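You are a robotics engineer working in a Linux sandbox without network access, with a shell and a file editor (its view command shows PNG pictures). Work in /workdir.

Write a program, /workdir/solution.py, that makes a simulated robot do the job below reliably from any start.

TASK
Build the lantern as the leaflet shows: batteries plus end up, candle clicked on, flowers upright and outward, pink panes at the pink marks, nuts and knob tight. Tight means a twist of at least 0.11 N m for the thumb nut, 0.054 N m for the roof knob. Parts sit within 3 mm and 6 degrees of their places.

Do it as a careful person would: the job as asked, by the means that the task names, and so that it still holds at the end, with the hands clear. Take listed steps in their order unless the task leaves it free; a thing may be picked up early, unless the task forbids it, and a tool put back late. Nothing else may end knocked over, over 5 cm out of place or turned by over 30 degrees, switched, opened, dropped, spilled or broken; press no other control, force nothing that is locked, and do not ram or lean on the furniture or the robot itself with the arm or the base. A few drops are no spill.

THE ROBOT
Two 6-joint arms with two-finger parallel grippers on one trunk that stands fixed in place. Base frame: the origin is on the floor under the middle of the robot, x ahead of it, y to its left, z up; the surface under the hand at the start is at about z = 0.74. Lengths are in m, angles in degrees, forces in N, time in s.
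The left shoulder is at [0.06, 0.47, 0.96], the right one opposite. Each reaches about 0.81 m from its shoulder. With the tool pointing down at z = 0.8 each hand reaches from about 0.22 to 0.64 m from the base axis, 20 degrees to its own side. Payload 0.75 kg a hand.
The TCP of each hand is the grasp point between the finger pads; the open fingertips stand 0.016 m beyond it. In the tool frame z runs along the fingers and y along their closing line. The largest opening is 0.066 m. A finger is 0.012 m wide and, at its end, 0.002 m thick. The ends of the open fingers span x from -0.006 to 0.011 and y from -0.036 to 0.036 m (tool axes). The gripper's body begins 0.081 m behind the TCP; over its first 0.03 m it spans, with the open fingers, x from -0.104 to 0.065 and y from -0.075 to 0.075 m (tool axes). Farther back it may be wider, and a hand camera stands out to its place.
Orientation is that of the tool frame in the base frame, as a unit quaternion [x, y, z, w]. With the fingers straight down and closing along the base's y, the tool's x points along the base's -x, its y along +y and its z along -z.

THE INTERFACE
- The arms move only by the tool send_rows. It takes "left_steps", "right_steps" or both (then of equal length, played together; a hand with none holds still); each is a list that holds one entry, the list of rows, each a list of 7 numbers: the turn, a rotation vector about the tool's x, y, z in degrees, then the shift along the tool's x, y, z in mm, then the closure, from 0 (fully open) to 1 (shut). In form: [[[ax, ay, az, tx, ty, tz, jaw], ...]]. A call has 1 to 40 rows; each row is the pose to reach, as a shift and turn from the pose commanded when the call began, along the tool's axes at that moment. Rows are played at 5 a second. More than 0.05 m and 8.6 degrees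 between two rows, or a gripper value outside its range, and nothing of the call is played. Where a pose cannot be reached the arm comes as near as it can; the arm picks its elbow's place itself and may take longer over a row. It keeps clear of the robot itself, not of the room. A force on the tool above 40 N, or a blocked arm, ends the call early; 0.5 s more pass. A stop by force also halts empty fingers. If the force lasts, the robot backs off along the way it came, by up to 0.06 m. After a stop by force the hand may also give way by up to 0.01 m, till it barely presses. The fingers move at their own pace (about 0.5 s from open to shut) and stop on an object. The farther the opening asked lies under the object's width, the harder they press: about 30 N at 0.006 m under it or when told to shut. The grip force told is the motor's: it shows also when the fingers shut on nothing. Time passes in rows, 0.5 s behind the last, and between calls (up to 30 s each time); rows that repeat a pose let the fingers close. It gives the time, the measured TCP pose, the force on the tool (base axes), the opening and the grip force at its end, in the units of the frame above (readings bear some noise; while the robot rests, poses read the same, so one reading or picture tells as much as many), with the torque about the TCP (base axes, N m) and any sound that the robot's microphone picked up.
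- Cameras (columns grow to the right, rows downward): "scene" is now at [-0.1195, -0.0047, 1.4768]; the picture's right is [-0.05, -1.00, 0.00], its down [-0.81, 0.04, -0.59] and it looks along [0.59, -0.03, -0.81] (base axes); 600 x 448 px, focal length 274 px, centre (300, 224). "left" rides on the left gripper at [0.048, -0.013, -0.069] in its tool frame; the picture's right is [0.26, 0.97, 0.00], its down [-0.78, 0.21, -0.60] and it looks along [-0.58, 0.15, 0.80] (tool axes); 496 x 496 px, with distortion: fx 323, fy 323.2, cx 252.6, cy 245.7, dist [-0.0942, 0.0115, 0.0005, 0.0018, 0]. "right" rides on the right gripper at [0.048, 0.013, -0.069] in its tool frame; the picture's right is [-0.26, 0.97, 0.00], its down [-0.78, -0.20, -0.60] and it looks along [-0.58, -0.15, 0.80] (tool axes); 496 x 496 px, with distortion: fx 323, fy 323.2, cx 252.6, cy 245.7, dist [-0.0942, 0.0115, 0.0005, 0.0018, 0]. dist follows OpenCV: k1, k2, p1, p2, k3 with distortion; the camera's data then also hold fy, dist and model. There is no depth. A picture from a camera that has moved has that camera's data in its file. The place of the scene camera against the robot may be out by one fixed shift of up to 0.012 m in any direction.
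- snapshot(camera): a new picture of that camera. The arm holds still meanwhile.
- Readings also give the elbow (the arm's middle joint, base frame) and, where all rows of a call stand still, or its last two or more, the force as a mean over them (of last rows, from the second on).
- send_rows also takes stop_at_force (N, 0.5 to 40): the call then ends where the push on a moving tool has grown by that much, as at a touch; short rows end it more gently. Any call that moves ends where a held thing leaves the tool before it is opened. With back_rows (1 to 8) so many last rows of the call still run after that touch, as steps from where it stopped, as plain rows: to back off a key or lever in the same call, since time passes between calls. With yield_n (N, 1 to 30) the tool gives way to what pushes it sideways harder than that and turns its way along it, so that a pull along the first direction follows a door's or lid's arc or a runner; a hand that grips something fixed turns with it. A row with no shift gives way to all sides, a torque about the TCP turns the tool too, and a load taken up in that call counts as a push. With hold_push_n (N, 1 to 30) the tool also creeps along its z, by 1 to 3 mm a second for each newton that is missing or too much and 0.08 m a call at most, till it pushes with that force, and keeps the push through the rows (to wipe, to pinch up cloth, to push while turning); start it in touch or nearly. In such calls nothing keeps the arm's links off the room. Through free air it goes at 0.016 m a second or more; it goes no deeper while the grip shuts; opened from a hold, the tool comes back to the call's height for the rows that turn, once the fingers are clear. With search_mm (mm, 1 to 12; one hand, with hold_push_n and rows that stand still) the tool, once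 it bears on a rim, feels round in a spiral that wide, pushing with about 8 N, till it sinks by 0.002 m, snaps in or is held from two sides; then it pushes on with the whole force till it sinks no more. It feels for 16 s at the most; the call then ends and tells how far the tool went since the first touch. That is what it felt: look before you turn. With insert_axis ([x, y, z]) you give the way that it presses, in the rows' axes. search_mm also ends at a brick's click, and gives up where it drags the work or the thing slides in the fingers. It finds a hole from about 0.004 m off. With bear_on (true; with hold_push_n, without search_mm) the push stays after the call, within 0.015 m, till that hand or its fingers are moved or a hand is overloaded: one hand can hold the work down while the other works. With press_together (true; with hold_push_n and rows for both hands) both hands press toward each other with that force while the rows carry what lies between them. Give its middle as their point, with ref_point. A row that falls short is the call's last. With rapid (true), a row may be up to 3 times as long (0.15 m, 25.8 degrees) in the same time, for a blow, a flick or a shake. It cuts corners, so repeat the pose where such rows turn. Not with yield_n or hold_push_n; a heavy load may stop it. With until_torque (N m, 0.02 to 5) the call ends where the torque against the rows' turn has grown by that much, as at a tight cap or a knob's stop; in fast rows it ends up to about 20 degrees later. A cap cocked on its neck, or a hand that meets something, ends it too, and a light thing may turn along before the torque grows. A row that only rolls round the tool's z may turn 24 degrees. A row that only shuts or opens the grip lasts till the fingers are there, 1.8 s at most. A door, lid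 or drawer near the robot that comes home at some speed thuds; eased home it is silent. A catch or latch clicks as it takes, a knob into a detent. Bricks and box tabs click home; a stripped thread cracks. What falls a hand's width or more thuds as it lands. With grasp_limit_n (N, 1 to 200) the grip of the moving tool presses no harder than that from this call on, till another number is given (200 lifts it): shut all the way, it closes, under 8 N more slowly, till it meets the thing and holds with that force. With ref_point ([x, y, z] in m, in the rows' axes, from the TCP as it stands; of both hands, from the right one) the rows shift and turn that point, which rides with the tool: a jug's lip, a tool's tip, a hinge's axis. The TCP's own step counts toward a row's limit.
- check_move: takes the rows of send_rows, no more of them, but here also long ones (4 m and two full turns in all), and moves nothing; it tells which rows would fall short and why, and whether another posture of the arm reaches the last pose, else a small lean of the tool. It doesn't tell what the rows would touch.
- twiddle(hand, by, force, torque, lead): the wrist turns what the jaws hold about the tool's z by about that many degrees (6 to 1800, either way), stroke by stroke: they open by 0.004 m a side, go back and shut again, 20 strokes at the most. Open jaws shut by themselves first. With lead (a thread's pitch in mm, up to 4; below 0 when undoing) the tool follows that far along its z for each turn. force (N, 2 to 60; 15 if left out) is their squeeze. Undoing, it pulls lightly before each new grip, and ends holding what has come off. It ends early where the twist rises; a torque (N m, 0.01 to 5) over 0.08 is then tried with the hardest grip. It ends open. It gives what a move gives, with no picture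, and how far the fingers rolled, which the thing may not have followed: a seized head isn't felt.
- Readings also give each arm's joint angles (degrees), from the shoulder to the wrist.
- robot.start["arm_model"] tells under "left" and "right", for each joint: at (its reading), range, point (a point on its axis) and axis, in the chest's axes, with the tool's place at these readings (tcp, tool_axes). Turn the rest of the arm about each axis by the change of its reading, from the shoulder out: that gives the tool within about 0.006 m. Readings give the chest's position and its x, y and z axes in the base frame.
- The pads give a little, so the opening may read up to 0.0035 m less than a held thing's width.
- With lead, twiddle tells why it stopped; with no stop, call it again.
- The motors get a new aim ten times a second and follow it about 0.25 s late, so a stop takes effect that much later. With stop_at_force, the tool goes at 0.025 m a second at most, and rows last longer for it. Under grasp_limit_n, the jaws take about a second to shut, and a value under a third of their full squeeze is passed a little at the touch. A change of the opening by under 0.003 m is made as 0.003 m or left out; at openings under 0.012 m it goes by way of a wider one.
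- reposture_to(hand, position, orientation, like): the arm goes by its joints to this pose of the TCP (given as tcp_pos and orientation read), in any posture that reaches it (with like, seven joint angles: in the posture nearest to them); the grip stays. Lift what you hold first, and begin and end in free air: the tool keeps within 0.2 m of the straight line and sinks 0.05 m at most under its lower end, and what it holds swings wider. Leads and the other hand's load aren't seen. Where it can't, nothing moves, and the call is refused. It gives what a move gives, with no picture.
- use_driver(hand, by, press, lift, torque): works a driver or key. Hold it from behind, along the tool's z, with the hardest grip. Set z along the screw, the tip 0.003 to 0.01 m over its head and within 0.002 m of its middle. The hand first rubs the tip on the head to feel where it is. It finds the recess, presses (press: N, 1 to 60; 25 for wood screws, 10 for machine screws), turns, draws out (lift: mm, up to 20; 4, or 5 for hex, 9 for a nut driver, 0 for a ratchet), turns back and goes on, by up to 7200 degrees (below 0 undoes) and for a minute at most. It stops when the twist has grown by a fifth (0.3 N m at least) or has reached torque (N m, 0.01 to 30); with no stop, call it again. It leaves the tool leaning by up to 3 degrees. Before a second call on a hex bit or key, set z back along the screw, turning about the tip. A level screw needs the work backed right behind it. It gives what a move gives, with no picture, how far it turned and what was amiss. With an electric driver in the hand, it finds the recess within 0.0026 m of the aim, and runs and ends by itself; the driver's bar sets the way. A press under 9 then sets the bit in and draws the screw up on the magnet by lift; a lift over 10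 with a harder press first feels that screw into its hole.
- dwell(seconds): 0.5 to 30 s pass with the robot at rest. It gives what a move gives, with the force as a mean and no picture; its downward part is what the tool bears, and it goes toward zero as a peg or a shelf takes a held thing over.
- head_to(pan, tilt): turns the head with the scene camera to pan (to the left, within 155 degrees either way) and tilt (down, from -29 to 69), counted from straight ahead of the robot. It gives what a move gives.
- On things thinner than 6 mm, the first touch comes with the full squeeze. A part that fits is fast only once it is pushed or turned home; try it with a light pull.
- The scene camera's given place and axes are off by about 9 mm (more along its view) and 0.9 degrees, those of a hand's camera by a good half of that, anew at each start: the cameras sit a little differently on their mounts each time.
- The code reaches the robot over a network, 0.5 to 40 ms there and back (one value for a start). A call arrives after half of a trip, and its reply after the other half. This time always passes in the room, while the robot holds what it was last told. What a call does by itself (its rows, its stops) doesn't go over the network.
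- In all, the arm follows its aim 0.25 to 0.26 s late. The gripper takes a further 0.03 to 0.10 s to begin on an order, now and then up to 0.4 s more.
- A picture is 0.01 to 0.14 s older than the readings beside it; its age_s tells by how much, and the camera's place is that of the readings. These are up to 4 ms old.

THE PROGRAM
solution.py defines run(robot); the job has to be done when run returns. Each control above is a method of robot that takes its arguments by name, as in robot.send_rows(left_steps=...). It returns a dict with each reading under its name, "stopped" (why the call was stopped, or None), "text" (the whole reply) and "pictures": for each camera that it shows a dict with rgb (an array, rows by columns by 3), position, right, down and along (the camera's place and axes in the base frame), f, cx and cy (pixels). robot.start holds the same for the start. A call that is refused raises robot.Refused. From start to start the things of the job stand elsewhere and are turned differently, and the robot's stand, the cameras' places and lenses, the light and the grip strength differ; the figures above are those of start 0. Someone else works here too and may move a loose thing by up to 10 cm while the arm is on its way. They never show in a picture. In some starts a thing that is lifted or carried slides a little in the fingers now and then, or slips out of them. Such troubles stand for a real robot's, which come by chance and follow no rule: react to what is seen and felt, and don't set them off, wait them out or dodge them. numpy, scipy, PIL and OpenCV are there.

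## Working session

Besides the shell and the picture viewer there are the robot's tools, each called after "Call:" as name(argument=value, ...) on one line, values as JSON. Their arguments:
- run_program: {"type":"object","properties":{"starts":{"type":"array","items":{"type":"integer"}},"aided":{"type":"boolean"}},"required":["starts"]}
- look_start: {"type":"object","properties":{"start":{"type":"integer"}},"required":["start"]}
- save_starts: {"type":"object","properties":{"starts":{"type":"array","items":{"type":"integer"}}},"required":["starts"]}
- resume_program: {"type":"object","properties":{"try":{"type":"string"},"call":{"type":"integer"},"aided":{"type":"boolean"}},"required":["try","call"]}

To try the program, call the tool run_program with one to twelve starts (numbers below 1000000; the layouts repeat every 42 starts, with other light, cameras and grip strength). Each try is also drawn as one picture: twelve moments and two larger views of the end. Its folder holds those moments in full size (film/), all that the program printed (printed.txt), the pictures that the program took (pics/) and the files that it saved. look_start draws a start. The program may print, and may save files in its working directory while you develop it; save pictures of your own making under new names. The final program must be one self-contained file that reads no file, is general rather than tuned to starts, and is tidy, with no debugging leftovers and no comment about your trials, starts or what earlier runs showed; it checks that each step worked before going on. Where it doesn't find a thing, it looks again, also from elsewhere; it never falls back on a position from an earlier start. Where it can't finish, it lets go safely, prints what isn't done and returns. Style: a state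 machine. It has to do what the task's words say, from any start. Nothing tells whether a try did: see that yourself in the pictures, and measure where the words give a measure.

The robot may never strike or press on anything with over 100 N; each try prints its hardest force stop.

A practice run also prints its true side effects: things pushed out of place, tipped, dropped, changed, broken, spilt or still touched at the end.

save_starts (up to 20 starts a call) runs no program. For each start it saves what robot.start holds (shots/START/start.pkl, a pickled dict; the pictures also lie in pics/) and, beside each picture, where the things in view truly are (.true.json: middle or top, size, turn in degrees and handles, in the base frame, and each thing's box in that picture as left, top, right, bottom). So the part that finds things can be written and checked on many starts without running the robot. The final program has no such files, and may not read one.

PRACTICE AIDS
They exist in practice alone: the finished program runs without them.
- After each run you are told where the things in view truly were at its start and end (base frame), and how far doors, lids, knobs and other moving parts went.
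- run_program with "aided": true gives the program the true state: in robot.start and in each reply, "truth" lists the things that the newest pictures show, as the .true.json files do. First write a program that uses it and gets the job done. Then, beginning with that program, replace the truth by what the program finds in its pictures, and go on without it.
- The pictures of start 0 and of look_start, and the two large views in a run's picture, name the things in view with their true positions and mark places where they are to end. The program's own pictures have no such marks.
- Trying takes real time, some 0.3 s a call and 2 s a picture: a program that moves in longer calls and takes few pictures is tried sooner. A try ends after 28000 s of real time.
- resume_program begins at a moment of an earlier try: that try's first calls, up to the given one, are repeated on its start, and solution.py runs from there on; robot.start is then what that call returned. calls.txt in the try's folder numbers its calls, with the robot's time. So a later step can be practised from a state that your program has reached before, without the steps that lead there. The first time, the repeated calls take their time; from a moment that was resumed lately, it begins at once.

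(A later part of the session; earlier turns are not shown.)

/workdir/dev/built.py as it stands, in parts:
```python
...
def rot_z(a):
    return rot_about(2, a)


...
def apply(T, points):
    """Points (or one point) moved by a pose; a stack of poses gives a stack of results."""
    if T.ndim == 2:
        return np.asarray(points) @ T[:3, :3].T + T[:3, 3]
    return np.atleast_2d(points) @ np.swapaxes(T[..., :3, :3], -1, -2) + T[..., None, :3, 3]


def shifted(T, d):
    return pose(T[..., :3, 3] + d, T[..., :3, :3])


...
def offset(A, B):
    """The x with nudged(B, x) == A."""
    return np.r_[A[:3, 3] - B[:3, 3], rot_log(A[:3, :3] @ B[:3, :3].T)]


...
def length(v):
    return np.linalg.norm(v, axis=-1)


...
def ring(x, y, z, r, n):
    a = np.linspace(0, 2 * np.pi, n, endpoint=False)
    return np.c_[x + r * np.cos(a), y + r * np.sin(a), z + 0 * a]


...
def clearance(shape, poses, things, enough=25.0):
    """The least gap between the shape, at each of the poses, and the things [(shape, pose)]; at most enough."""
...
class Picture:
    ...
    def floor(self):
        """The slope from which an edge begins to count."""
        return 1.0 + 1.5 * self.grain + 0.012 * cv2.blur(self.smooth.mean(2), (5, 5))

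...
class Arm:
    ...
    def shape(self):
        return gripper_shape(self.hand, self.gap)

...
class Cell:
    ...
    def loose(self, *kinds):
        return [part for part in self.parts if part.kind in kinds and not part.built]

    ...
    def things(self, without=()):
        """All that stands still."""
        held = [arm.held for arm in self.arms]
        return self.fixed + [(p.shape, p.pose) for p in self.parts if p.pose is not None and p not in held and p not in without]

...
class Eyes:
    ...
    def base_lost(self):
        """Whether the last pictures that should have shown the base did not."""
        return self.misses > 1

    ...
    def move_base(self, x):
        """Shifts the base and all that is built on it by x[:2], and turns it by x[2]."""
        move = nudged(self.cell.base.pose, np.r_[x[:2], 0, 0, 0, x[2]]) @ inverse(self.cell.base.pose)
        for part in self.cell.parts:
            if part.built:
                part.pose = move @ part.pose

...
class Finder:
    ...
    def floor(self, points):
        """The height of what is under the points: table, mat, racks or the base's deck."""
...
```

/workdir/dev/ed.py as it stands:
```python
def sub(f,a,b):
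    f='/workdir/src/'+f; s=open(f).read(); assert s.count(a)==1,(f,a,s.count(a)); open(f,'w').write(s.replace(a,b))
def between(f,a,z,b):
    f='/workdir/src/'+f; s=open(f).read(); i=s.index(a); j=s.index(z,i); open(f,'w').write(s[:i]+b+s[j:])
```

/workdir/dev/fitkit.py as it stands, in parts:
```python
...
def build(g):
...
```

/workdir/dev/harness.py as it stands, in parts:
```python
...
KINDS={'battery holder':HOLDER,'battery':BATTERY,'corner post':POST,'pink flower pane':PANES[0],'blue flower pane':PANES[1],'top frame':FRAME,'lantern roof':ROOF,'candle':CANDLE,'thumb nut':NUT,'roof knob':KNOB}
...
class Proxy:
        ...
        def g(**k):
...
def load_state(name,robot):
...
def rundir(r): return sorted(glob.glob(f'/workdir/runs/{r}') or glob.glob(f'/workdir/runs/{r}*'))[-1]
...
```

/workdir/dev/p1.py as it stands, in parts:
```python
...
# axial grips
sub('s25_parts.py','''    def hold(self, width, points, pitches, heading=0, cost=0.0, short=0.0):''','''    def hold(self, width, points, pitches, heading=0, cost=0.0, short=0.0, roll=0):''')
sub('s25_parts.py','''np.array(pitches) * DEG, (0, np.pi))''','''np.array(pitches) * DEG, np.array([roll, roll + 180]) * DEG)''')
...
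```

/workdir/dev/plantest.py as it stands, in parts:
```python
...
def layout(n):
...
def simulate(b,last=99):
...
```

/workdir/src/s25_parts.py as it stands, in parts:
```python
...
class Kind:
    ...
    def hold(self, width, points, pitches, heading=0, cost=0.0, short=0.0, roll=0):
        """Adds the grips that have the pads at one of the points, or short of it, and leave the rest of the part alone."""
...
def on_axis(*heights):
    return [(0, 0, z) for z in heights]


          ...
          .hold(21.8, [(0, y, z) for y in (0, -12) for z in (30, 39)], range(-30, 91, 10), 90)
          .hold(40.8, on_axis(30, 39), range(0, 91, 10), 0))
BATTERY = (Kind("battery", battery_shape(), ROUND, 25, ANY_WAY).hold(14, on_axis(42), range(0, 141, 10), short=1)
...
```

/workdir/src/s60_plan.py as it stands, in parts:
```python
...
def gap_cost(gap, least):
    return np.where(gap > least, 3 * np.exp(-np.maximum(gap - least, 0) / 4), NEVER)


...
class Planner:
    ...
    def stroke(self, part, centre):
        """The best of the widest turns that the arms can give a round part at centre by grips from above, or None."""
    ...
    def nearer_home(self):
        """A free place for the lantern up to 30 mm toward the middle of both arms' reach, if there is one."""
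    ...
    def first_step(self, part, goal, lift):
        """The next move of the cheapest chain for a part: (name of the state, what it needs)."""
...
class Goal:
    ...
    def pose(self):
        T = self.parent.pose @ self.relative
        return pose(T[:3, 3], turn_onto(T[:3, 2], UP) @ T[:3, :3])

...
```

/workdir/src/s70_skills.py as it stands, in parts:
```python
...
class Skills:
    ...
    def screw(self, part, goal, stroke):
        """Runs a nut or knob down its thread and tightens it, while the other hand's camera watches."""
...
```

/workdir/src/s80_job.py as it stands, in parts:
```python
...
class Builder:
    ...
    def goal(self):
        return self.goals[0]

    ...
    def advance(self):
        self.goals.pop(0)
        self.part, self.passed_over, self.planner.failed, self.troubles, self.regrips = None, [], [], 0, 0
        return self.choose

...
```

```bash
cd /workdir/dev; cat > t1.py <<'EOF'
from plantest import *
for run,ck in (('043_start83',761),('043_start45',973)):
    B=load_state(f'{rundir(run)}/ck{ck}.pkl',None); cell=B.cell
    print([(p.kind.name,p.pose[:2,3].round()) for p in cell.parts if not p.built and p.pose is not None])
    for v in ((0,0,0),(-26,15,0),(-10,6,0)):
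        print(v,[clearance(BASE.shape,pose(v),[t])[0].round(1) for t in cell.things([p for p in cell.parts if p.built])])
EOF
python t1.py
```

```text
[('thumb nut', array([-119.,  -81.])), ('thumb nut', array([-236., -259.])), ('thumb nut', array([-208., -208.])), ('roof', array([-58., 152.])), ('roof knob', array([ -80., -335.]))]
(0, 0, 0) [np.float64(25.0), np.float64(0.0), np.float64(25.0), np.float64(25.0), np.float64(25.0), np.float64(25.0), np.float64(25.0), np.float64(9.6), np.float64(25.0)]
(-26, 15, 0) [np.float64(25.0), np.float64(0.0), np.float64(25.0), np.float64(25.0), np.float64(14.3), np.float64(25.0), np.float64(25.0), np.float64(7.7), np.float64(25.0)]
(-10, 6, 0) [np.float64(25.0), np.float64(0.0), np.float64(25.0), np.float64(25.0), np.float64(22.5), np.float64(25.0), np.float64(25.0), np.float64(7.7), np.float64(25.0)]
[('thumb nut', array([79., 71.])), ('thumb nut', array([-233., -294.])), ('thumb nut', array([-229., -223.])), ('thumb nut', array([-210., -128.])), ('roof', array([-161.,  100.])), ('roof knob', array([ -47., -426.]))]
(0, 0, 0) [np.float64(25.0), np.float64(0.0), np.float64(25.0), np.float64(25.0), np.float64(21.0), np.float64(25.0), np.float64(25.0), np.float64(25.0), np.float64(25.0), np.float64(25.0)]
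(-26, 15, 0) [np.float64(25.0), np.float64(0.0), np.float64(25.0), np.float64(25.0), np.float64(25.0), np.float64(25.0), np.float64(25.0), np.float64(25.0), np.float64(5.5), np.float64(25.0)]
(-10, 6, 0) [np.float64(25.0), np.float64(0.0), np.float64(25.0), np.float64(25.0), np.float64(25.0), np.float64(25.0), np.float64(25.0), np.float64(25.0), np.float64(11.2), np.float64(25.0)]
```

```bash
cd /workdir/dev; cat > p3.py <<'EOF'
from ed import *
between('s60_plan.py','    def nearer_home(self):','    def first_step(','''    def nearer_home(self):
        """A free place for the lantern, at most 30 mm from its first one, that is well within the reach of both arms."""
        cell = self.cell
        ideal = np.mean([arm.cal.shoulder[:3, 3] for arm in cell.arms], 0) + (380, 0, 0)
        places = np.vstack([ring(0, 0, 0, radius, 16) for radius in (0, 15, 30)])
        things = [thing for thing in cell.things([part for part in cell.parts if part.built]) if thing is not cell.ground]
        return places[np.argmin(length((places - ideal)[:, :2]) + 4 * gap_cost(clearance(BASE.shape, pose(places), things), 2))]

''')
EOF
python p3.py; cat > t1.py <<'EOF'
from plantest import *
for run,ck in (('043_start83',761),('043_start45',973)):
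    B=load_state(f'{rundir(run)}/ck{ck}.pkl',None)
    st=B.screw(); print(st.__name__,B.cell.home)
    B.eyes.move_base(offset(pose(B.cell.home),B.cell.base.pose)[[0,1,5]]); s=B.planner.stroke(B.part,B.goal.pose[:3,3]); print(s.arm.hand,s.angle/DEG)
EOF
python t1.py
cat > droptest.py <<'EOF'
"""Plans for parts lying anyhow, anywhere, at their stage of the build."""
from plantest import *
import copy
rng=np.random.default_rng(int(sys.argv[1])); names=sys.argv[3:]
for it in range(int(sys.argv[2])):
    n=int(rng.integers(42)); b=layout(n); cell=b.cell; kind=KINDS[names[it%len(names)]]
    skip=rng.integers(sum(g.kind is kind for g in b.goals))
    while b.goal.kind is not kind or skip:
        skip-=b.goal.kind is kind
        c=cell.loose(b.goal.kind); p=next((p for p in c if p.pose is not None),c[0]); p.pose,p.built=b.goal.pose,True; b.advance()
    part=next((p for p in cell.loose(kind) if p.pose is not None),None)
    if not part: continue
    things=[t for t in cell.things([part]) if t is not cell.ground]; c0=part.middle
    for _ in range(200):
        r=int(rng.integers(1,len(kind.rests))) if kind is not ROOF and rng.random()<.75 else 0
        c=c0*(1,1,0)*rng.uniform(.6,1)+np.r_[rng.normal(0,35,2),0]
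        T=pose(c,rot_z(rng.uniform(0,7))@kind.rests[r])@pose(-kind.middle); sk=apply(T,part.shape.skin); fl=b.finder.floor(sk)
        if np.ptp(fl)>0 or fl[0]>1 or c[0]<-235: continue
        T=shifted(T,(fl[0]-sk[:,2].min())*UP)
        if clearance(part.shape,T,things)[0]<.5: continue
        d=rot_z(rng.uniform(0,7))[:,0]; g=clearance(part.shape,shifted(T,np.arange(0,40,1.)[:,None]*d),things)
        touch=(g<.5).any()
        if touch: T=shifted(T,d*(np.argmax(g<.5)-1))
        break
    part.pose=T; b.goal.part=part; t=time.time(); goal=b.goal; out=[]
    while b.goals and goal in b.goals and len(out)<5: out+=simulate(b,1)
    print(n,kind.name,'rest',r,'touch' if touch else '',apply(T,kind.middle).round(),' '.join(out),f'{time.time()-t:.0f}s',flush=True)
EOF
(timeout 500 python droptest.py 1 60 "thumb nut" "roof knob" battery | grep -v leaflet > ../v/d1.txt &  timeout 500 python droptest.py 2 45 "corner post" "corner post" "battery holder" | grep -v leaflet > ../v/d2.txt; wait); wc -l ../v/d?.txt; grep -h FAIL ../v/d?.txt | cut -c1-150
```

```text
slide [-27.72  11.48   0.  ]
left 67.5
slide [-21.21  21.21   0.  ]
left 82.5
  31 ../v/d1.txt
  45 ../v/d2.txt
  76 total
29 battery holder rest 3  [ -61. -134.   23.] lder:FAIL[ -61. -134.   23.]found no way to bring the battery holder to its place 0s
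24 battery holder rest 3  [-46. 182.  23.] lder:FAIL[-46. 182.  23.]found no way to bring the battery holder to its place 0s
40 battery holder rest 2  [ 175. -312.   13.] lder:FAIL[ 175. -312.   13.]found no way to bring the battery holder to its place 0s
22 battery holder rest 3 touch [ -26. -138.   23.] lder:FAIL[ -26. -138.   23.]found no way to bring the battery holder to its place 0s
1 battery holder rest 3 touch [-97. -44.  23.] lder:FAIL[-97. -44.  23.]found no way to bring the battery holder to its place 0s
34 corner post rest 1  [ 38. 190.  11.] post:FAIL[ 38. 190.  11.]found no way to bring the corner post to its place 0s
25 battery holder rest 2  [ 200. -270.   13.] lder:FAIL[ 200. -270.   13.]found no way to bring the battery holder to its place 0s
```

```bash
cd /workdir/dev; cat ../v/d1.txt | cut -c1-130; grep "post\|holder" ../v/d2.txt | cut -c1-130 | head -45
```

```text
19 thumb nut rest 0  [-179. -134.    7.]  nut:1.8R 1s
17 battery rest 2  [-103.  157.   24.] tery:5.9Lh 2s
5 thumb nut rest 1  [-168.  -71.   11.]  nut:2.2R 1s
4 battery rest 0  [ -64. -316.   25.] tery:1.0R 1s
4 battery rest 0  [128. -87.  14.] pane:Rh tery:Rs[-175,-155,25] pane:h tery:1.0R 2s
26 thumb nut rest 1  [-143. -162.   11.]  nut:1.4R 0s
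21 battery rest 2  [-184. -102.   24.] tery:6.1Rh 2s
15 thumb nut rest 1  [-148. -151.   11.]  nut:1.8R 0s
35 battery rest 0  [-123.   61.   25.] tery:1.4L 1s
13 thumb nut rest 0 touch [-87.  -7.   7.]  nut:3.2L 1s
16 battery rest 2  [-140.  -75.   24.] tery:6.1Rh 2s
36 battery rest 0  [-171. -104.   25.] tery:1.0R 1s
5 battery rest 1  [-84. 182.   7.] tery:3.8L 1s
24 thumb nut rest 1  [-178. -164.   11.]  nut:1.3R 0s
25 battery rest 2 touch [ 52. 131.  24.] tery:8.7Lh 2s
32 battery rest 0  [ -90. -290.   25.] tery:1.3R 1s
33 battery rest 2 touch [-82.  71.  24.] tery:5.6Lh 2s
7 thumb nut rest 1  [-228. -106.    0.]  nut:5.2L 0s
0 thumb nut rest 2 touch [-177.  -14.    5.]  nut:10.4Rh 3s
16 battery rest 1  [-119. -130.    7.] tery:6.7Rh 2s
41 thumb nut rest 0 touch [-81. -85.   7.]  nut:2.0R 0s
15 battery rest 1  [-17. 154.   7.] tery:7.2Lh 2s
32 battery rest 2  [-138.  168.   24.] tery:6.1Lh 2s
0 thumb nut rest 2  [ -85. -218.    5.]  nut:10.2Rh 3s
18 battery rest 2  [-172.  140.   24.] tery:6.1Lh 2s
16 battery rest 1  [-188. -108.    7.] tery:3.8R 1s
26 battery rest 2  [-136.  186.   24.] tery:5.5Lh 2s
27 thumb nut rest 1  [-105. -157.   11.]  nut:1.5R 0s
13 battery rest 0  [  16. -114.   25.] tery:2.4R 0s
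0 thumb nut rest 1  [-157. -253.   11.]  nut:1.4R 1s
4 battery rest 0  [ 104. -102.   25.] tery:3.3R 0s
35 corner post rest 1  [ 23. 178.  11.] post:7.8Lh 1s
36 corner post rest 0  [ 75. 268.  60.] post:0.8L 0s
20 battery holder rest 1  [-147. -331.   19.] lder:11.1Rs[-115,-140,23]4.0R 3s
24 corner post rest 0  [ 32. 250.  60.] post:0.8L 1s
10 corner post rest 1  [  8. 137.  11.] post:7.2Lh 1s
29 battery holder rest 3  [ -61. -134.   23.] lder:FAIL[ -61. -134.   23.]found no way to bring the battery holder to its place 0s
33 corner post rest 1  [ 58. 282.  11.] post:1.9L 0s
37 corner post rest 1 touch [ 22. 226.  11.] post:1.6L 1s
20 battery holder rest 1  [-155. -338.   19.] lder:12.0Rhp(4) 2s
40 corner post rest 0  [ 54. 269.  60.] post:2.3L 0s
4 corner post rest 1  [ 43. 184.  11.] post:6.2Lh 1s
24 battery holder rest 3  [-46. 182.  23.] lder:FAIL[-46. 182.  23.]found no way to bring the battery holder to its place 0s
26 corner post rest 0  [ 37. 139.  60.] post:2.5R 1s
2 corner post rest 0  [ 68. 317.  60.] post:1.1L 1s
40 battery holder rest 2  [ 175. -312.   13.] lder:FAIL[ 175. -312.   13.]found no way to bring the battery holder to its place 0s
18 corner post rest 1  [ 29. 238.  11.] post:6.6Lh 2s
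25 corner post rest 1  [ 14. 178.  11.] post:1.9L 1s
10 battery holder rest 0  [-132. -323.   23.] lder:3.4R 1s
10 corner post rest 0  [ 14. 220.  60.] post:1.1L 1s
15 corner post rest 1  [-20. 115.  11.] post:6.2Lh 1s
3 battery holder rest 1 touch [ -32. -142.   19.] lder:10.8Rs[-160,-95,23]3.5R 2s
35 corner post rest 0  [ 17. 205.  60.] post:0.7L 1s
5 corner post rest 0  [ 73. 156.  60.] post:3.4L 0s
22 battery holder rest 3 touch [ -26. -138.   23.] lder:FAIL[ -26. -138.   23.]found no way to bring the battery holder to its pla
16 corner post rest 1  [ 21. 306.  11.] post:2.0L 1s
35 corner post rest 0  [ 28. 200.  60.] post:0.7L 1s
9 battery holder rest 0  [ -75. -140.   23.] lder:5.0R 0s
33 corner post rest 0  [ 59. 115.  60.] post:2.2L 1s
26 corner post rest 1  [ 67. 263.  11.] post:6.5Lh 2s
41 battery holder rest 1  [ -37. -338.   19.] pane:Rh lder:R(4)s[-175,115,19] pane:h lder:11.0Ls[-115,85,23]3.5R 3s
30 corner post rest 0  [ 23. 181.  60.] post:0.8L 1s
25 corner post rest 0  [ 66. 117.  60.] post:1.7L 0s
1 battery holder rest 3 touch [-97. -44.  23.] lder:FAIL[-97. -44.  23.]found no way to bring the battery holder to its place 0s
39 corner post rest 1 touch [ 50. 200.  11.] post:6.5Lh 1s
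34 corner post rest 1  [ 38. 190.  11.] post:FAIL[ 38. 190.  11.]found no way to bring the corner post to its place 0s
6 battery holder rest 2  [ -65. -131.   24.] lder:7.6Rh 1s
36 corner post rest 1  [ 13. 176.  11.] post:6.2Lh 2s
21 corner post rest 1  [ 70. 211.  11.] post:1.8L 0s
32 battery holder rest 0  [ -77. -339.   23.] lder:3.3R 0s
18 corner post rest 1  [ 29. 158.  11.] post:6.8Lh 2s
32 corner post rest 0  [ 30. 242.  60.] post:1.5L 0s
20 battery holder rest 2 touch [-161. -191.   24.] lder:5.6R 1s
26 corner post rest 0  [ 47. 177.  60.] post:1.4R 0s
29 corner post rest 0  [ 69. 213.  60.] post:0.7L 1s
25 battery holder rest 2  [ 200. -270.   13.] lder:FAIL[ 200. -270.   13.]found no way to bring the battery holder to its place 0s
```

```bash
cd /workdir/dev; cat > p4.py <<'EOF'
from ed import *
sub('s25_parts.py','''          .hold(40.8, on_axis(30, 39), range(0, 91, 10), 0))''','''          .hold(40.8, on_axis(30, 39), range(0, 91, 10), 0).hold(54, on_axis(7.5), range(120, 181, 20), 90, 3))''')
EOF
python p4.py; cd ../runs; grep -h "^Trouble\|Traceback" 04[23]*/printed.txt | sort | uniq -c | sort -rn; cd ../dev; (timeout 550 python plantest.py $(seq 0 2 41) | grep -v leaflet > ../v/d1.txt & timeout 550 python plantest.py $(seq 1 2 41) | grep -v leaflet > ../v/d2.txt; wait); cat ../v/d?.txt | grep -c . ; grep FAIL ../v/d?.txt; grep -h "^\(12\|41\|9\) " ../v/d?.txt
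```

```text
     14 Trouble: found no thumb nut
     10 Trouble: found no way to bring the pink pane to its place
      9 Trouble: found no way to turn the thumb nut
      8 Trouble: the battery is not where it was
      7 Trouble: the corner post does not go in
      7 Trouble: the battery is not in its place
      7 Trouble: found no way to bring the roof knob to its place
      3 Trouble: the thumb nut is not where it was
      3 Trouble: the corner post slipped out of the fingers
      3 Trouble: found no way to bring the battery to its place
      2 Trouble: the turning hand missed its grip
      2 Trouble: the top frame is not seated
      2 Trouble: the thumb nut is not in its place
      2 Trouble: the left hand is held back by something
      2 Trouble: the candle is not where it was
      2 Trouble: the battery does not go in
      2 Trouble: no free way for the right arm
      1 Trouble: the turning hand was stopped
      1 Trouble: the roof slipped out of the fingers
      1 Trouble: the roof knob slipped out of the fingers
      1 Trouble: the roof knob is not where it was
      1 Trouble: the roof knob is not in its place
      1 Trouble: the right arm was stopped: stopped in row 3 (right hand): the arm was blocked (upper arm on something outside); the commanded pose is now the measured one
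      1 Trouble: the corner post is not seated
      1 Trouble: the battery holder is not where it was
      1 Trouble: the arm does not reach
      1 Trouble: missed the battery holder
      1 Trouble: gets no fit grip on the corner post
42
12 lder:3.2R post:Ls[-115,205,60] tery:1.5L pane:Rh tery:R(4)s[-175,-260,24] pane:h tery:6.1Rh ndle:1.2R post:1.0L post:2.5L post:0.6L post:1.1L pane:6.5Rh pane:0.6R pane:2.0R pane:0.6R rame:1.0L  nut:2.2L  nut:1.9R roof:0.4L 12s
9 lder:8.1Rh tery:1.4R pane:Rh tery:R(7)s[-175,-125,25] pane:h tery:1.8R ndle:1.3R post:2.4L post:6.8Lh post:0.7L post:1.8L pane:8.0Rh pane:1.2R pane:3.7R pane:1.2R rame:1.3L  nut:2.6L  nut:3.3R roof:0.5L 12s
41 lder:5.8Rp(5) tery:3.1L post:Ls[-175,130,60] post:Ls[-175,190,60] tery:4.7L ndle:1.3R post:2.4L post:1.2R post:0.8L post:3.2L pane:14.1Rhh pane:0.6R pane:1.7R pane:0.7R rame:2.3L  nut:2.2R  nut:1.5R roof:0.7L 8s
```

```bash
cd /workdir/runs; grep -B6 -A6 "Trouble: the right arm was stopped" 04[23]*/printed.txt | cut -c1-200; grep -c "found no thumb nut" 04[23]*/printed.txt | grep -v ":0"; grep -B3 -A2 "no free way" 04[23]*/printed.txt | cut -c1-160; cat ../solution.py
```

```text
042_start5/printed.txt-  seen [ -80. -320.    6.] [('knob', 67, 0, 3, 0), (' nut', 63, 0, 2, 0), (' nut', 26, 94, 1, 90), (' nut', 27, 90, 1, 89)]
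042_start5/printed.txt-  seen [-148.   20.   20.] [('knob', 25, 12, 1, 0), (' nut', 24, 10, 0, 90), ('knob', 23, 6, 1, 179), ('knob', 22, 8, 0, 90)]
042_start5/printed.txt-  seen [ 12. -68.  28.] [('knob', 49, 0, 2, 0), (' nut', 51, 0, 2, 90), ('knob', 45, 0, 1, 89), (' nut', 40, 0, 1, 0)]
042_start5/printed.txt-  seen [-148.   20.   20.] [('knob', 25, 12, 1, 0), (' nut', 24, 10, 0, 90), ('knob', 23, 6, 1, 179), ('knob', 22, 8, 0, 90)]
042_start5/printed.txt-  seen [ 12. -68.  28.] [(' nut', 42, 0, 3, 90), (' nut', 40, 0, 2, 89), ('knob', 39, 0, 2, 89), ('knob', 34, 0, 1, 0)]
042_start5/printed.txt-   !! call 1578 stopped: stopped in row 3 (right hand): the arm was blocked (upper arm on something outside); the commanded pose is now the measured one
042_start5/printed.txt:Trouble: the right arm was stopped: stopped in row 3 (right hand): the arm was blocked (upper arm on something outside); the commanded pose is now the measured one
042_start5/printed.txt-[1578] recover thumb nut
042_start5/printed.txt-[1578] search thumb nut
042_start5/printed.txt-  seen [-148.  -36.   20.] [(' nut', 43, 2, 1, 90), (' nut', 31, 8, 0, 179), (' nut', 31, 0, 0, 0), ('knob', 28, 8, 0, 89)]
042_start5/printed.txt-  seen [  72. -208.   23.] [(' nut', 40, 5, 1, 90), ('knob', 36, 9, 1, 90), (' nut', 37, 2, 1, 89), (' nut', 35, 6, 1, 89)]
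042_start5/printed.txt-  seen [  72. -164.   23.] [('knob', 37, 2, 1, 89), (' nut', 33, 7, 0, 90), (' nut', 34, 1, 0, 89), ('knob', 29, 9, 0, 90)]
042_start5/printed.txt-  seen [ -84. -320.    6.] [('knob', 73, 0, 3, 0), ('knob', 41, 77, 2, 179), (' nut', 26, 95, 0, 90), (' nut', 25, 93, 0, 90)]
042_start31/printed.txt:8
042_start5/printed.txt:6
043_start51/printed.txt-  seen [ 143. -134.   -4.] [('tery', 59, 87, 2, 90), ('tery', 57, 87, 2, 90), ('tery', 55, 86, 2, 89), ('tery', 36, 79, 1, 90)]
043_start51/printed.txt-[202] plan battery
043_start51/printed.txt-[202] pick battery
043_start51/printed.txt:Trouble: no free way for the right arm
043_start51/printed.txt-[203] recover battery
043_start51/printed.txt-[203] choose battery
--
043_start51/printed.txt-  seen [ 143. -133.   -5.] [('tery', 62, 85, 2, 90), ('tery', 62, 86, 2, 90), ('tery', 34, 79, 0, 90), ('tery', 54, 24, 2, 90)]
043_start51/printed.txt-[210] plan battery
043_start51/printed.txt-[210] pick battery
043_start51/printed.txt:Trouble: no free way for the right arm
043_start51/printed.txt-[211] recover battery
043_start51/printed.txt-[211] choose battery
import sys; sys.path.insert(0, '/workdir/dev')
from harness import *
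def run(robot):
    dev_run(robot, resume=None, until=None)
```

Call:
run_program(starts=[86,92,98,114,122,123,96,89,110,119,101,107])

```text
start 86: the program ran to its end; ended at 4057 s after 2243 calls; force stops 0; side effects: none; picture: runs/044_start86/film.png
truly, at the start (base frame, m): battery holder middle [0.301, -0.343, 0.774], turned 4.0 degrees; battery middle [0.247, -0.266, 0.747], turned 92.0 degrees; battery middle [0.584, 0.186, 0.776], turned -161.0 degrees; corner post middle [0.545, 0.15, 0.811], turned -90.0 degrees; corner post middle [0.545, 0.21, 0.811], turned -90.0 degrees; corner post middle [0.545, 0.27, 0.811], turned -90.0 degrees; corner post middle [0.545, 0.33, 0.811], turned -90.0 degrees; pink flower pane middle [0.553, -0.18, 0.807], turned -90.0 degrees; blue flower pane middle [0.553, -0.31, 0.807], turned -90.0 degrees; pink flower pane middle [0.483, -0.18, 0.807], turned -90.0 degrees; blue flower pane middle [0.483, -0.31, 0.807], turned -90.0 degrees; top frame middle [0.39, 0.3, 0.768], turned -90.0 degrees; lantern roof middle [0.325, 0.148, 0.778], turned -79.0 degrees; candle middle [0.424, -0.294, 0.778], turned -49.0 degrees; thumb nut middle [0.25, -0.137, 0.746], turned 110.0 degrees; thumb nut middle [0.265, -0.198, 0.749], turned -122.0 degrees
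truly, at the end (base frame, m): corner post middle [0.433, -0.062, 0.827], turned -175.0 degrees; corner post middle [0.525, 0.046, 0.827], turned -174.0 degrees; corner post middle [0.533, -0.054, 0.827], turned -176.0 degrees; corner post middle [0.425, 0.039, 0.827], turned 5.0 degrees; pink flower pane middle [0.428, -0.012, 0.829], turned -85.0 degrees; blue flower pane middle [0.474, 0.042, 0.829], turned -176.0 degrees; blue flower pane middle [0.483, -0.058, 0.829], turned 4.0 degrees; top frame middle [0.479, -0.007, 0.89], turned 5.0 degrees; lantern roof middle [0.48, -0.007, 0.914], turned 149.0 degrees; thumb nut middle [0.533, -0.053, 0.899], turned -86.0 degrees; thumb nut middle [0.425, 0.038, 0.899], turned 62.0 degrees; thumb nut middle [0.433, -0.061, 0.899], turned -138.0 degrees; roof knob middle [0.48, -0.007, 0.942], turned 68.0 degrees
[ 0.54 -0.79  0.  ]
  entered [ 0.34 -0.28 -4.72]
  down -4.0 [ 0.61 -1.01  0.53]
[2025] verify roof
  seat (array([0.68, 0.7 ]), array([ 0.31, -0.62,  0.15, -0.13,  0.1 , -0.  ]))
  seated [ 0.31 -0.62  0.15 -0.13  0.1  -0.  ] base [-1.47 -8.66  5.19]
[2027] advance roof
[2027] choose 
  time 6237 cpu 278
[2027] inspect roof knob
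  seen [ -59. -373.    9.] [('knob', 63, 94, 2, 0), ('knob', 63, 93, 2, 1), (' nut', 31, 100, 1, 0), ('knob', 27, 91, 1, 179)]
[2035] plan roof knob
  chain 1.85 place right 6.4
[2035] pick roof knob
  before grasp 0.66 121 [0.84 0.25 0.02 0.69 0.19 0.01]
  approach miss [1.39 0.05 0.06]
  gap 24.6 of 25.4
  in hand [0.7] [-0.46  0.01  0.05  0.71 -1.12  0.89] wide [{'r': None, 'b': None}] [-1.47 -8.67  5.19]
[2045] plan roof knob
  chain 0.57 place right 6.4
[2045] place roof knob
  in hand [0.74 0.51] [ 0.86  0.21 -1.72 -0.31 -0.64 -0.4 ] wide [{'r': 88, 'b': 81}, {'r': 76, 'b': 56}] [-1.6  -8.75  5.21]
  hover miss [-0.95  0.35 -0.19] [0.55 1.5  0.  ]
  entered [ 0.16  1.51 -0.65]
  entered [-0.24  0.49 -0.88]
  entered [-0.56 -0.48 -0.56]
  entered [ 0.4   0.43 -0.67]
  lift test 2.84 2.93
[2079] verify roof knob
  seat (array([0.54, 0.68]), array([ 0.26,  0.27,  6.9 ,  0.23, -0.74, -0.  ]))
  seated [ 0.26  0.27  6.9   0.23 -0.74 -0.  ] base [-1.41 -8.63  4.91]
[2081] screw roof knob
  stroke right 465.0 112.5 40.0
  height 6.31 creep [-0.72 -0.82] pull [0.67 1.31] aside [-0.1   1.18] [-1.94 -8.57  4.68]
  height 5.65 creep [0.77 1.18] pull [0.22 1.18] aside [-0.2   2.35] [-1.62 -9.04  4.73]
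  height 4.87 creep [-0.5   0.51] pull [0.68 1.48] aside [-0.38  2.13] [-1.6  -8.79  4.77]
  height 4.22 creep [ 0.   -0.04] pull [0.75 2.13] aside [0.21 1.94] [-1.61 -8.78  4.75]
  height 2.85 creep [ 0.63 -0.01] pull [0.39 2.61] aside [-0.21  1.9 ] [-1.81 -8.34  4.7 ]
  height 2.09 creep [-0.01  0.03] pull [0.5  2.98] aside [-0.25  2.17] [-1.76 -8.15  4.65]
  height 1.32 creep [0.39 0.14] pull [0.3  3.24] aside [0.2  1.95] [-1.59 -8.17  4.69]
  height 0.49 creep [-0.5   0.56] pull [0.74 3.12] aside [0.2  1.94] [-1.56 -7.9   4.64]
  twist [0.   0.04 0.15 0.09 0.1  0.13 0.04 0.04 0.2  0.2  0.21] idle [ 0.03 -0.02 -0.03  0.   -0.01] height 0.68 [-1.49 -7.89  4.64]
  twist [0.   0.13 0.15 0.09 0.11 0.08 0.08 0.04 0.15 0.24 0.2 ] idle [ 0.03 -0.02 -0.03  0.   -0.01] height 0.83 [-1.42 -7.9   4.62]
[2239] advance roof knob
[2239] choose 
  time 7044 cpu 289
[2239] finish 
The lantern is built.
calls 2243 time 7049 cpu 289 MB 218 goals left 0

start 92: the program ran to its end; ended at 3349 s after 1993 calls; force stops 0; side effects: none; picture: runs/044_start92/film.png
truly, at the start (base frame, m): battery holder middle [0.352, 0.126, 0.774], turned 49.0 degrees; battery middle [0.39, -0.12, 0.776], turned -2.0 degrees; battery middle [0.305, -0.184, 0.765], turned -68.0 degrees; corner post middle [0.595, 0.1, 0.811], turned -90.0 degrees; corner post middle [0.595, 0.16, 0.811], turned -90.0 degrees; corner post middle [0.595, 0.22, 0.811], turned -90.0 degrees; corner post middle [0.595, 0.28, 0.811], turned -90.0 degrees; pink flower pane middle [0.603, -0.23, 0.807], turned -90.0 degrees; blue flower pane middle [0.603, -0.36, 0.807], turned -90.0 degrees; pink flower pane middle [0.533, -0.23, 0.807], turned -90.0 degrees; blue flower pane middle [0.533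, -0.36, 0.807], turned -90.0 degrees; top frame middle [0.44, 0.25, 0.768], turned -90.0 degrees; lantern roof middle [0.581, 0.379, 0.77], turned -11.0 degrees; candle middle [0.457, -0.282, 0.778], turned -13.0 degrees; thumb nut middle [0.296, -0.075, 0.746], turned 85.0 degrees; thumb nut middle [0.31, -0.242, 0.746], turned 72.0 degrees
truly, at the end (base frame, m): corner post middle [0.446, -0.089, 0.827], turned -99.0 degrees; corner post middle [0.462, 0.009, 0.827], turned 171.0 degrees; corner post middle [0.545, -0.106, 0.827], turned 171.0 degrees; corner post middle [0.561, -0.007, 0.827], turned -100.0 degrees; pink flower pane middle [0.453, -0.04, 0.83], turned -99.0 degrees; blue flower pane middle [0.512, 0.0, 0.829], turned 171.0 degrees; blue flower pane middle [0.495, -0.098, 0.829], turned -9.0 degrees; top frame middle [0.504, -0.048, 0.89], turned -99.0 degrees; lantern roof middle [0.504, -0.048, 0.914], turned 138.0 degrees; thumb nut middle [0.561, -0.007, 0.899], turned -57.0 degrees; thumb nut middle [0.545, -0.105, 0.899], turned -160.0 degrees; thumb nut middle [0.446, -0.089, 0.899], turned 149.0 degrees; thumb nut middle [0.462, 0.01, 0.899], turned 103.0 degrees; roof knob middle [0.504, -0.048, 0.942], turned 64.0 degrees
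.04 -0.01] base [-26.23   1.54  -9.58]
[1765] advance roof
[1765] choose 
  time 6279 cpu 152
[1765] inspect roof knob
  seen [-109. -369.    9.] [('knob', 56, 94, 2, 0), ('knob', 58, 91, 2, 2), ('knob', 37, 91, 1, 179), (' nut', 28, 100, 0, 0)]
[1773] plan roof knob
  chain 1.78 place right 6.4
[1773] pick roof knob
  before grasp 0.62 121 [ 0.67  0.19 -0.    0.16  0.41  0.01]
  approach miss [-0.1  -0.22 -1.11]
  gap 24.1 of 25.4
  in hand [0.78] [-1.03 -0.16 -0.34 -0.35 -2.84 -0.51] wide [{'r': None, 'b': None}] [-26.22   1.55  -9.57]
[1783] plan roof knob
  chain 0.64 place right 6.4
[1783] place roof knob
  in hand [0.68 0.61] [ 1.01 -0.1  -1.9   0.55  0.06  0.82] wide [{'r': 87, 'b': 87}, {'r': 83, 'b': 65}] [-25.99   1.14  -9.42]
  hover miss [-0.71 -0.11 -0.9 ] [ 2.62 -0.83  0.  ]
  entered [-0.16  0.66 -1.06]
  entered [-0.32  0.6  -0.83]
  entered [-0.5  -0.17 -0.82]
  entered [ 0.58  1.17 -0.87]
  lift test 3.01 2.0
[1817] verify roof knob
  seat (array([0.61, 0.65]), array([ 0.82,  0.89,  6.89, -0.39, -1.23, -0.  ]))
  seated [ 0.82  0.89  6.89 -0.39 -1.23 -0.  ] base [-26.1    1.12  -9.42]
[1819] screw roof knob
  stroke right 465.0 127.5 40.0
  height 6.32 creep [-0.19  0.18] pull [-0.05  0.95] aside [0.05 1.13] [-25.98   1.17  -9.3 ]
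  height 5.48 creep [-0.19  0.29] pull [-0.1   1.73] aside [0.05 2.39] [-25.88   1.18  -9.19]
  height 4.54 creep [-0.39 -0.48] pull [0.03 3.05] aside [0.2  2.26] [-26.29   0.74  -9.25]
  height 3.57 creep [0.88 0.03] pull [-0.79  3.9 ] aside [0.08 2.36] [-25.86   0.69  -9.2 ]
  height 2.69 creep [-0.17  0.1 ] pull [-0.77  4.56] aside [0.01 2.46] [-26.09   0.91  -9.28]
  height 1.88 creep [ 0.22 -0.3 ] pull [-1.05  5.45] aside [0.07 2.12] [-25.8    0.89  -9.15]
  height 1.16 creep [0.13 0.23] pull [-1.21  5.88] aside [0.17 2.59] [-25.99   0.89  -9.18]
  height 0.18 creep [-0.13 -0.03] pull [-1.19  6.46] aside [0.04 2.94] [-26.     0.8   -9.21]
  twist [ 0.   -0.04 -0.03 -0.07 -0.01 -0.    0.04  0.02  0.02  0.06  0.1 ] idle [-0.01 -0.   -0.04  0.01  0.03] height 0.48 [-25.85   0.81  -9.25]
  twist [ 0.   -0.01 -0.05  0.   -0.07  0.01  0.01  0.09  0.14  0.27  0.2 ] idle [-0.01 -0.   -0.04  0.01  0.03] height 0.46 [-25.74   0.81  -9.23]
  twist [0.   0.07 0.06 0.1  0.11 0.07 0.16 0.14 0.18 0.23 0.23] idle [-0.01 -0.   -0.04  0.01  0.03] height 0.42 [-25.88   0.83  -9.22]
[1989] advance roof knob
[1989] choose 
  time 7139 cpu 163
[1989] finish 
The lantern is built.
calls 1993 time 7144 cpu 164 MB 204 goals left 0

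start 98: the program ran to its end; ended at 3809 s after 2180 calls; force stops 1, the hardest at 40 N; side effects: none; picture: runs/044_start98/film.png
truly, at the start (base frame, m): battery holder middle [0.455, -0.2, 0.774], turned -90.0 degrees; battery middle [0.382, -0.142, 0.776], turned -77.0 degrees; battery middle [0.337, -0.1, 0.776], turned -169.0 degrees; corner post middle [0.595, 0.1, 0.811], turned -90.0 degrees; corner post middle [0.595, 0.16, 0.811], turned -90.0 degrees; corner post middle [0.595, 0.22, 0.811], turned -90.0 degrees; corner post middle [0.595, 0.28, 0.811], turned -90.0 degrees; pink flower pane middle [0.603, -0.23, 0.807], turned -90.0 degrees; blue flower pane middle [0.603, -0.36, 0.807], turned -90.0 degrees; pink flower pane middle [0.533, -0.23, 0.807], turned -90.0 degrees; blue flower pane middle [0.533, -0.36, 0.807], turned -90.0 degrees; top frame middle [0.44, 0.25, 0.768], turned -90.0 degrees; lantern roof middle [0.474, 0.094, 0.778], turned -11.0 degrees; candle middle [0.429, -0.315, 0.778], turned -55.0 degrees; thumb nut middle [0.392, -0.19, 0.757], turned -172.0 degrees; thumb nut middle [0.333, -0.21, 0.757], turned -44.0 degrees
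truly, at the end (base frame, m): corner post middle [0.446, -0.084, 0.827], turned 81.0 degrees; corner post middle [0.462, 0.015, 0.827], turned 171.0 degrees; corner post middle [0.561, -0.001, 0.827], turned 171.0 degrees; corner post middle [0.545, -0.099, 0.827], turned -99.0 degrees; pink flower pane middle [0.454, -0.035, 0.83], turned -99.0 degrees; blue flower pane middle [0.511, 0.008, 0.829], turned 171.0 degrees; blue flower pane middle [0.496, -0.091, 0.829], turned -8.0 degrees; top frame middle [0.503, -0.042, 0.89], turned -99.0 degrees; lantern roof middle [0.504, -0.042, 0.914], turned 180.0 degrees; thumb nut middle [0.545, -0.1, 0.899], turned 158.0 degrees; thumb nut middle [0.446, -0.084, 0.899], turned -31.0 degrees; thumb nut middle [0.462, 0.015, 0.899], turned 51.0 degrees; thumb nut middle [0.561, -0.001, 0.899], turned -164.0 degrees; roof knob middle [0.504, -0.042, 0.942], turned -149.0 degrees
01 -0.  ] base [-24.71   9.32  -8.64]
[1941] advance roof
[1941] choose 
  time 6362 cpu 181
[1941] inspect roof knob
  seen [ -68. -364.    9.] [('knob', 69, 92, 2, 1), ('knob', 67, 92, 2, 2), (' nut', 28, 100, 0, 0), (' nut', 22, 94, 0, 179)]
[1949] plan roof knob
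  chain 1.98 place right 6.4
[1949] pick roof knob
  before grasp 0.6 123 [-0.31  0.14  0.15  0.72  0.48  0.03]
  approach miss [-1.14 -0.69 -1.46]
  gap 24.8 of 25.4
  in hand [0.43] [-0.08 -0.25 -1.16  0.1  -0.96 -0.13]  [{'r': 66, 'b': 83}] [-25.     9.51  -8.66]
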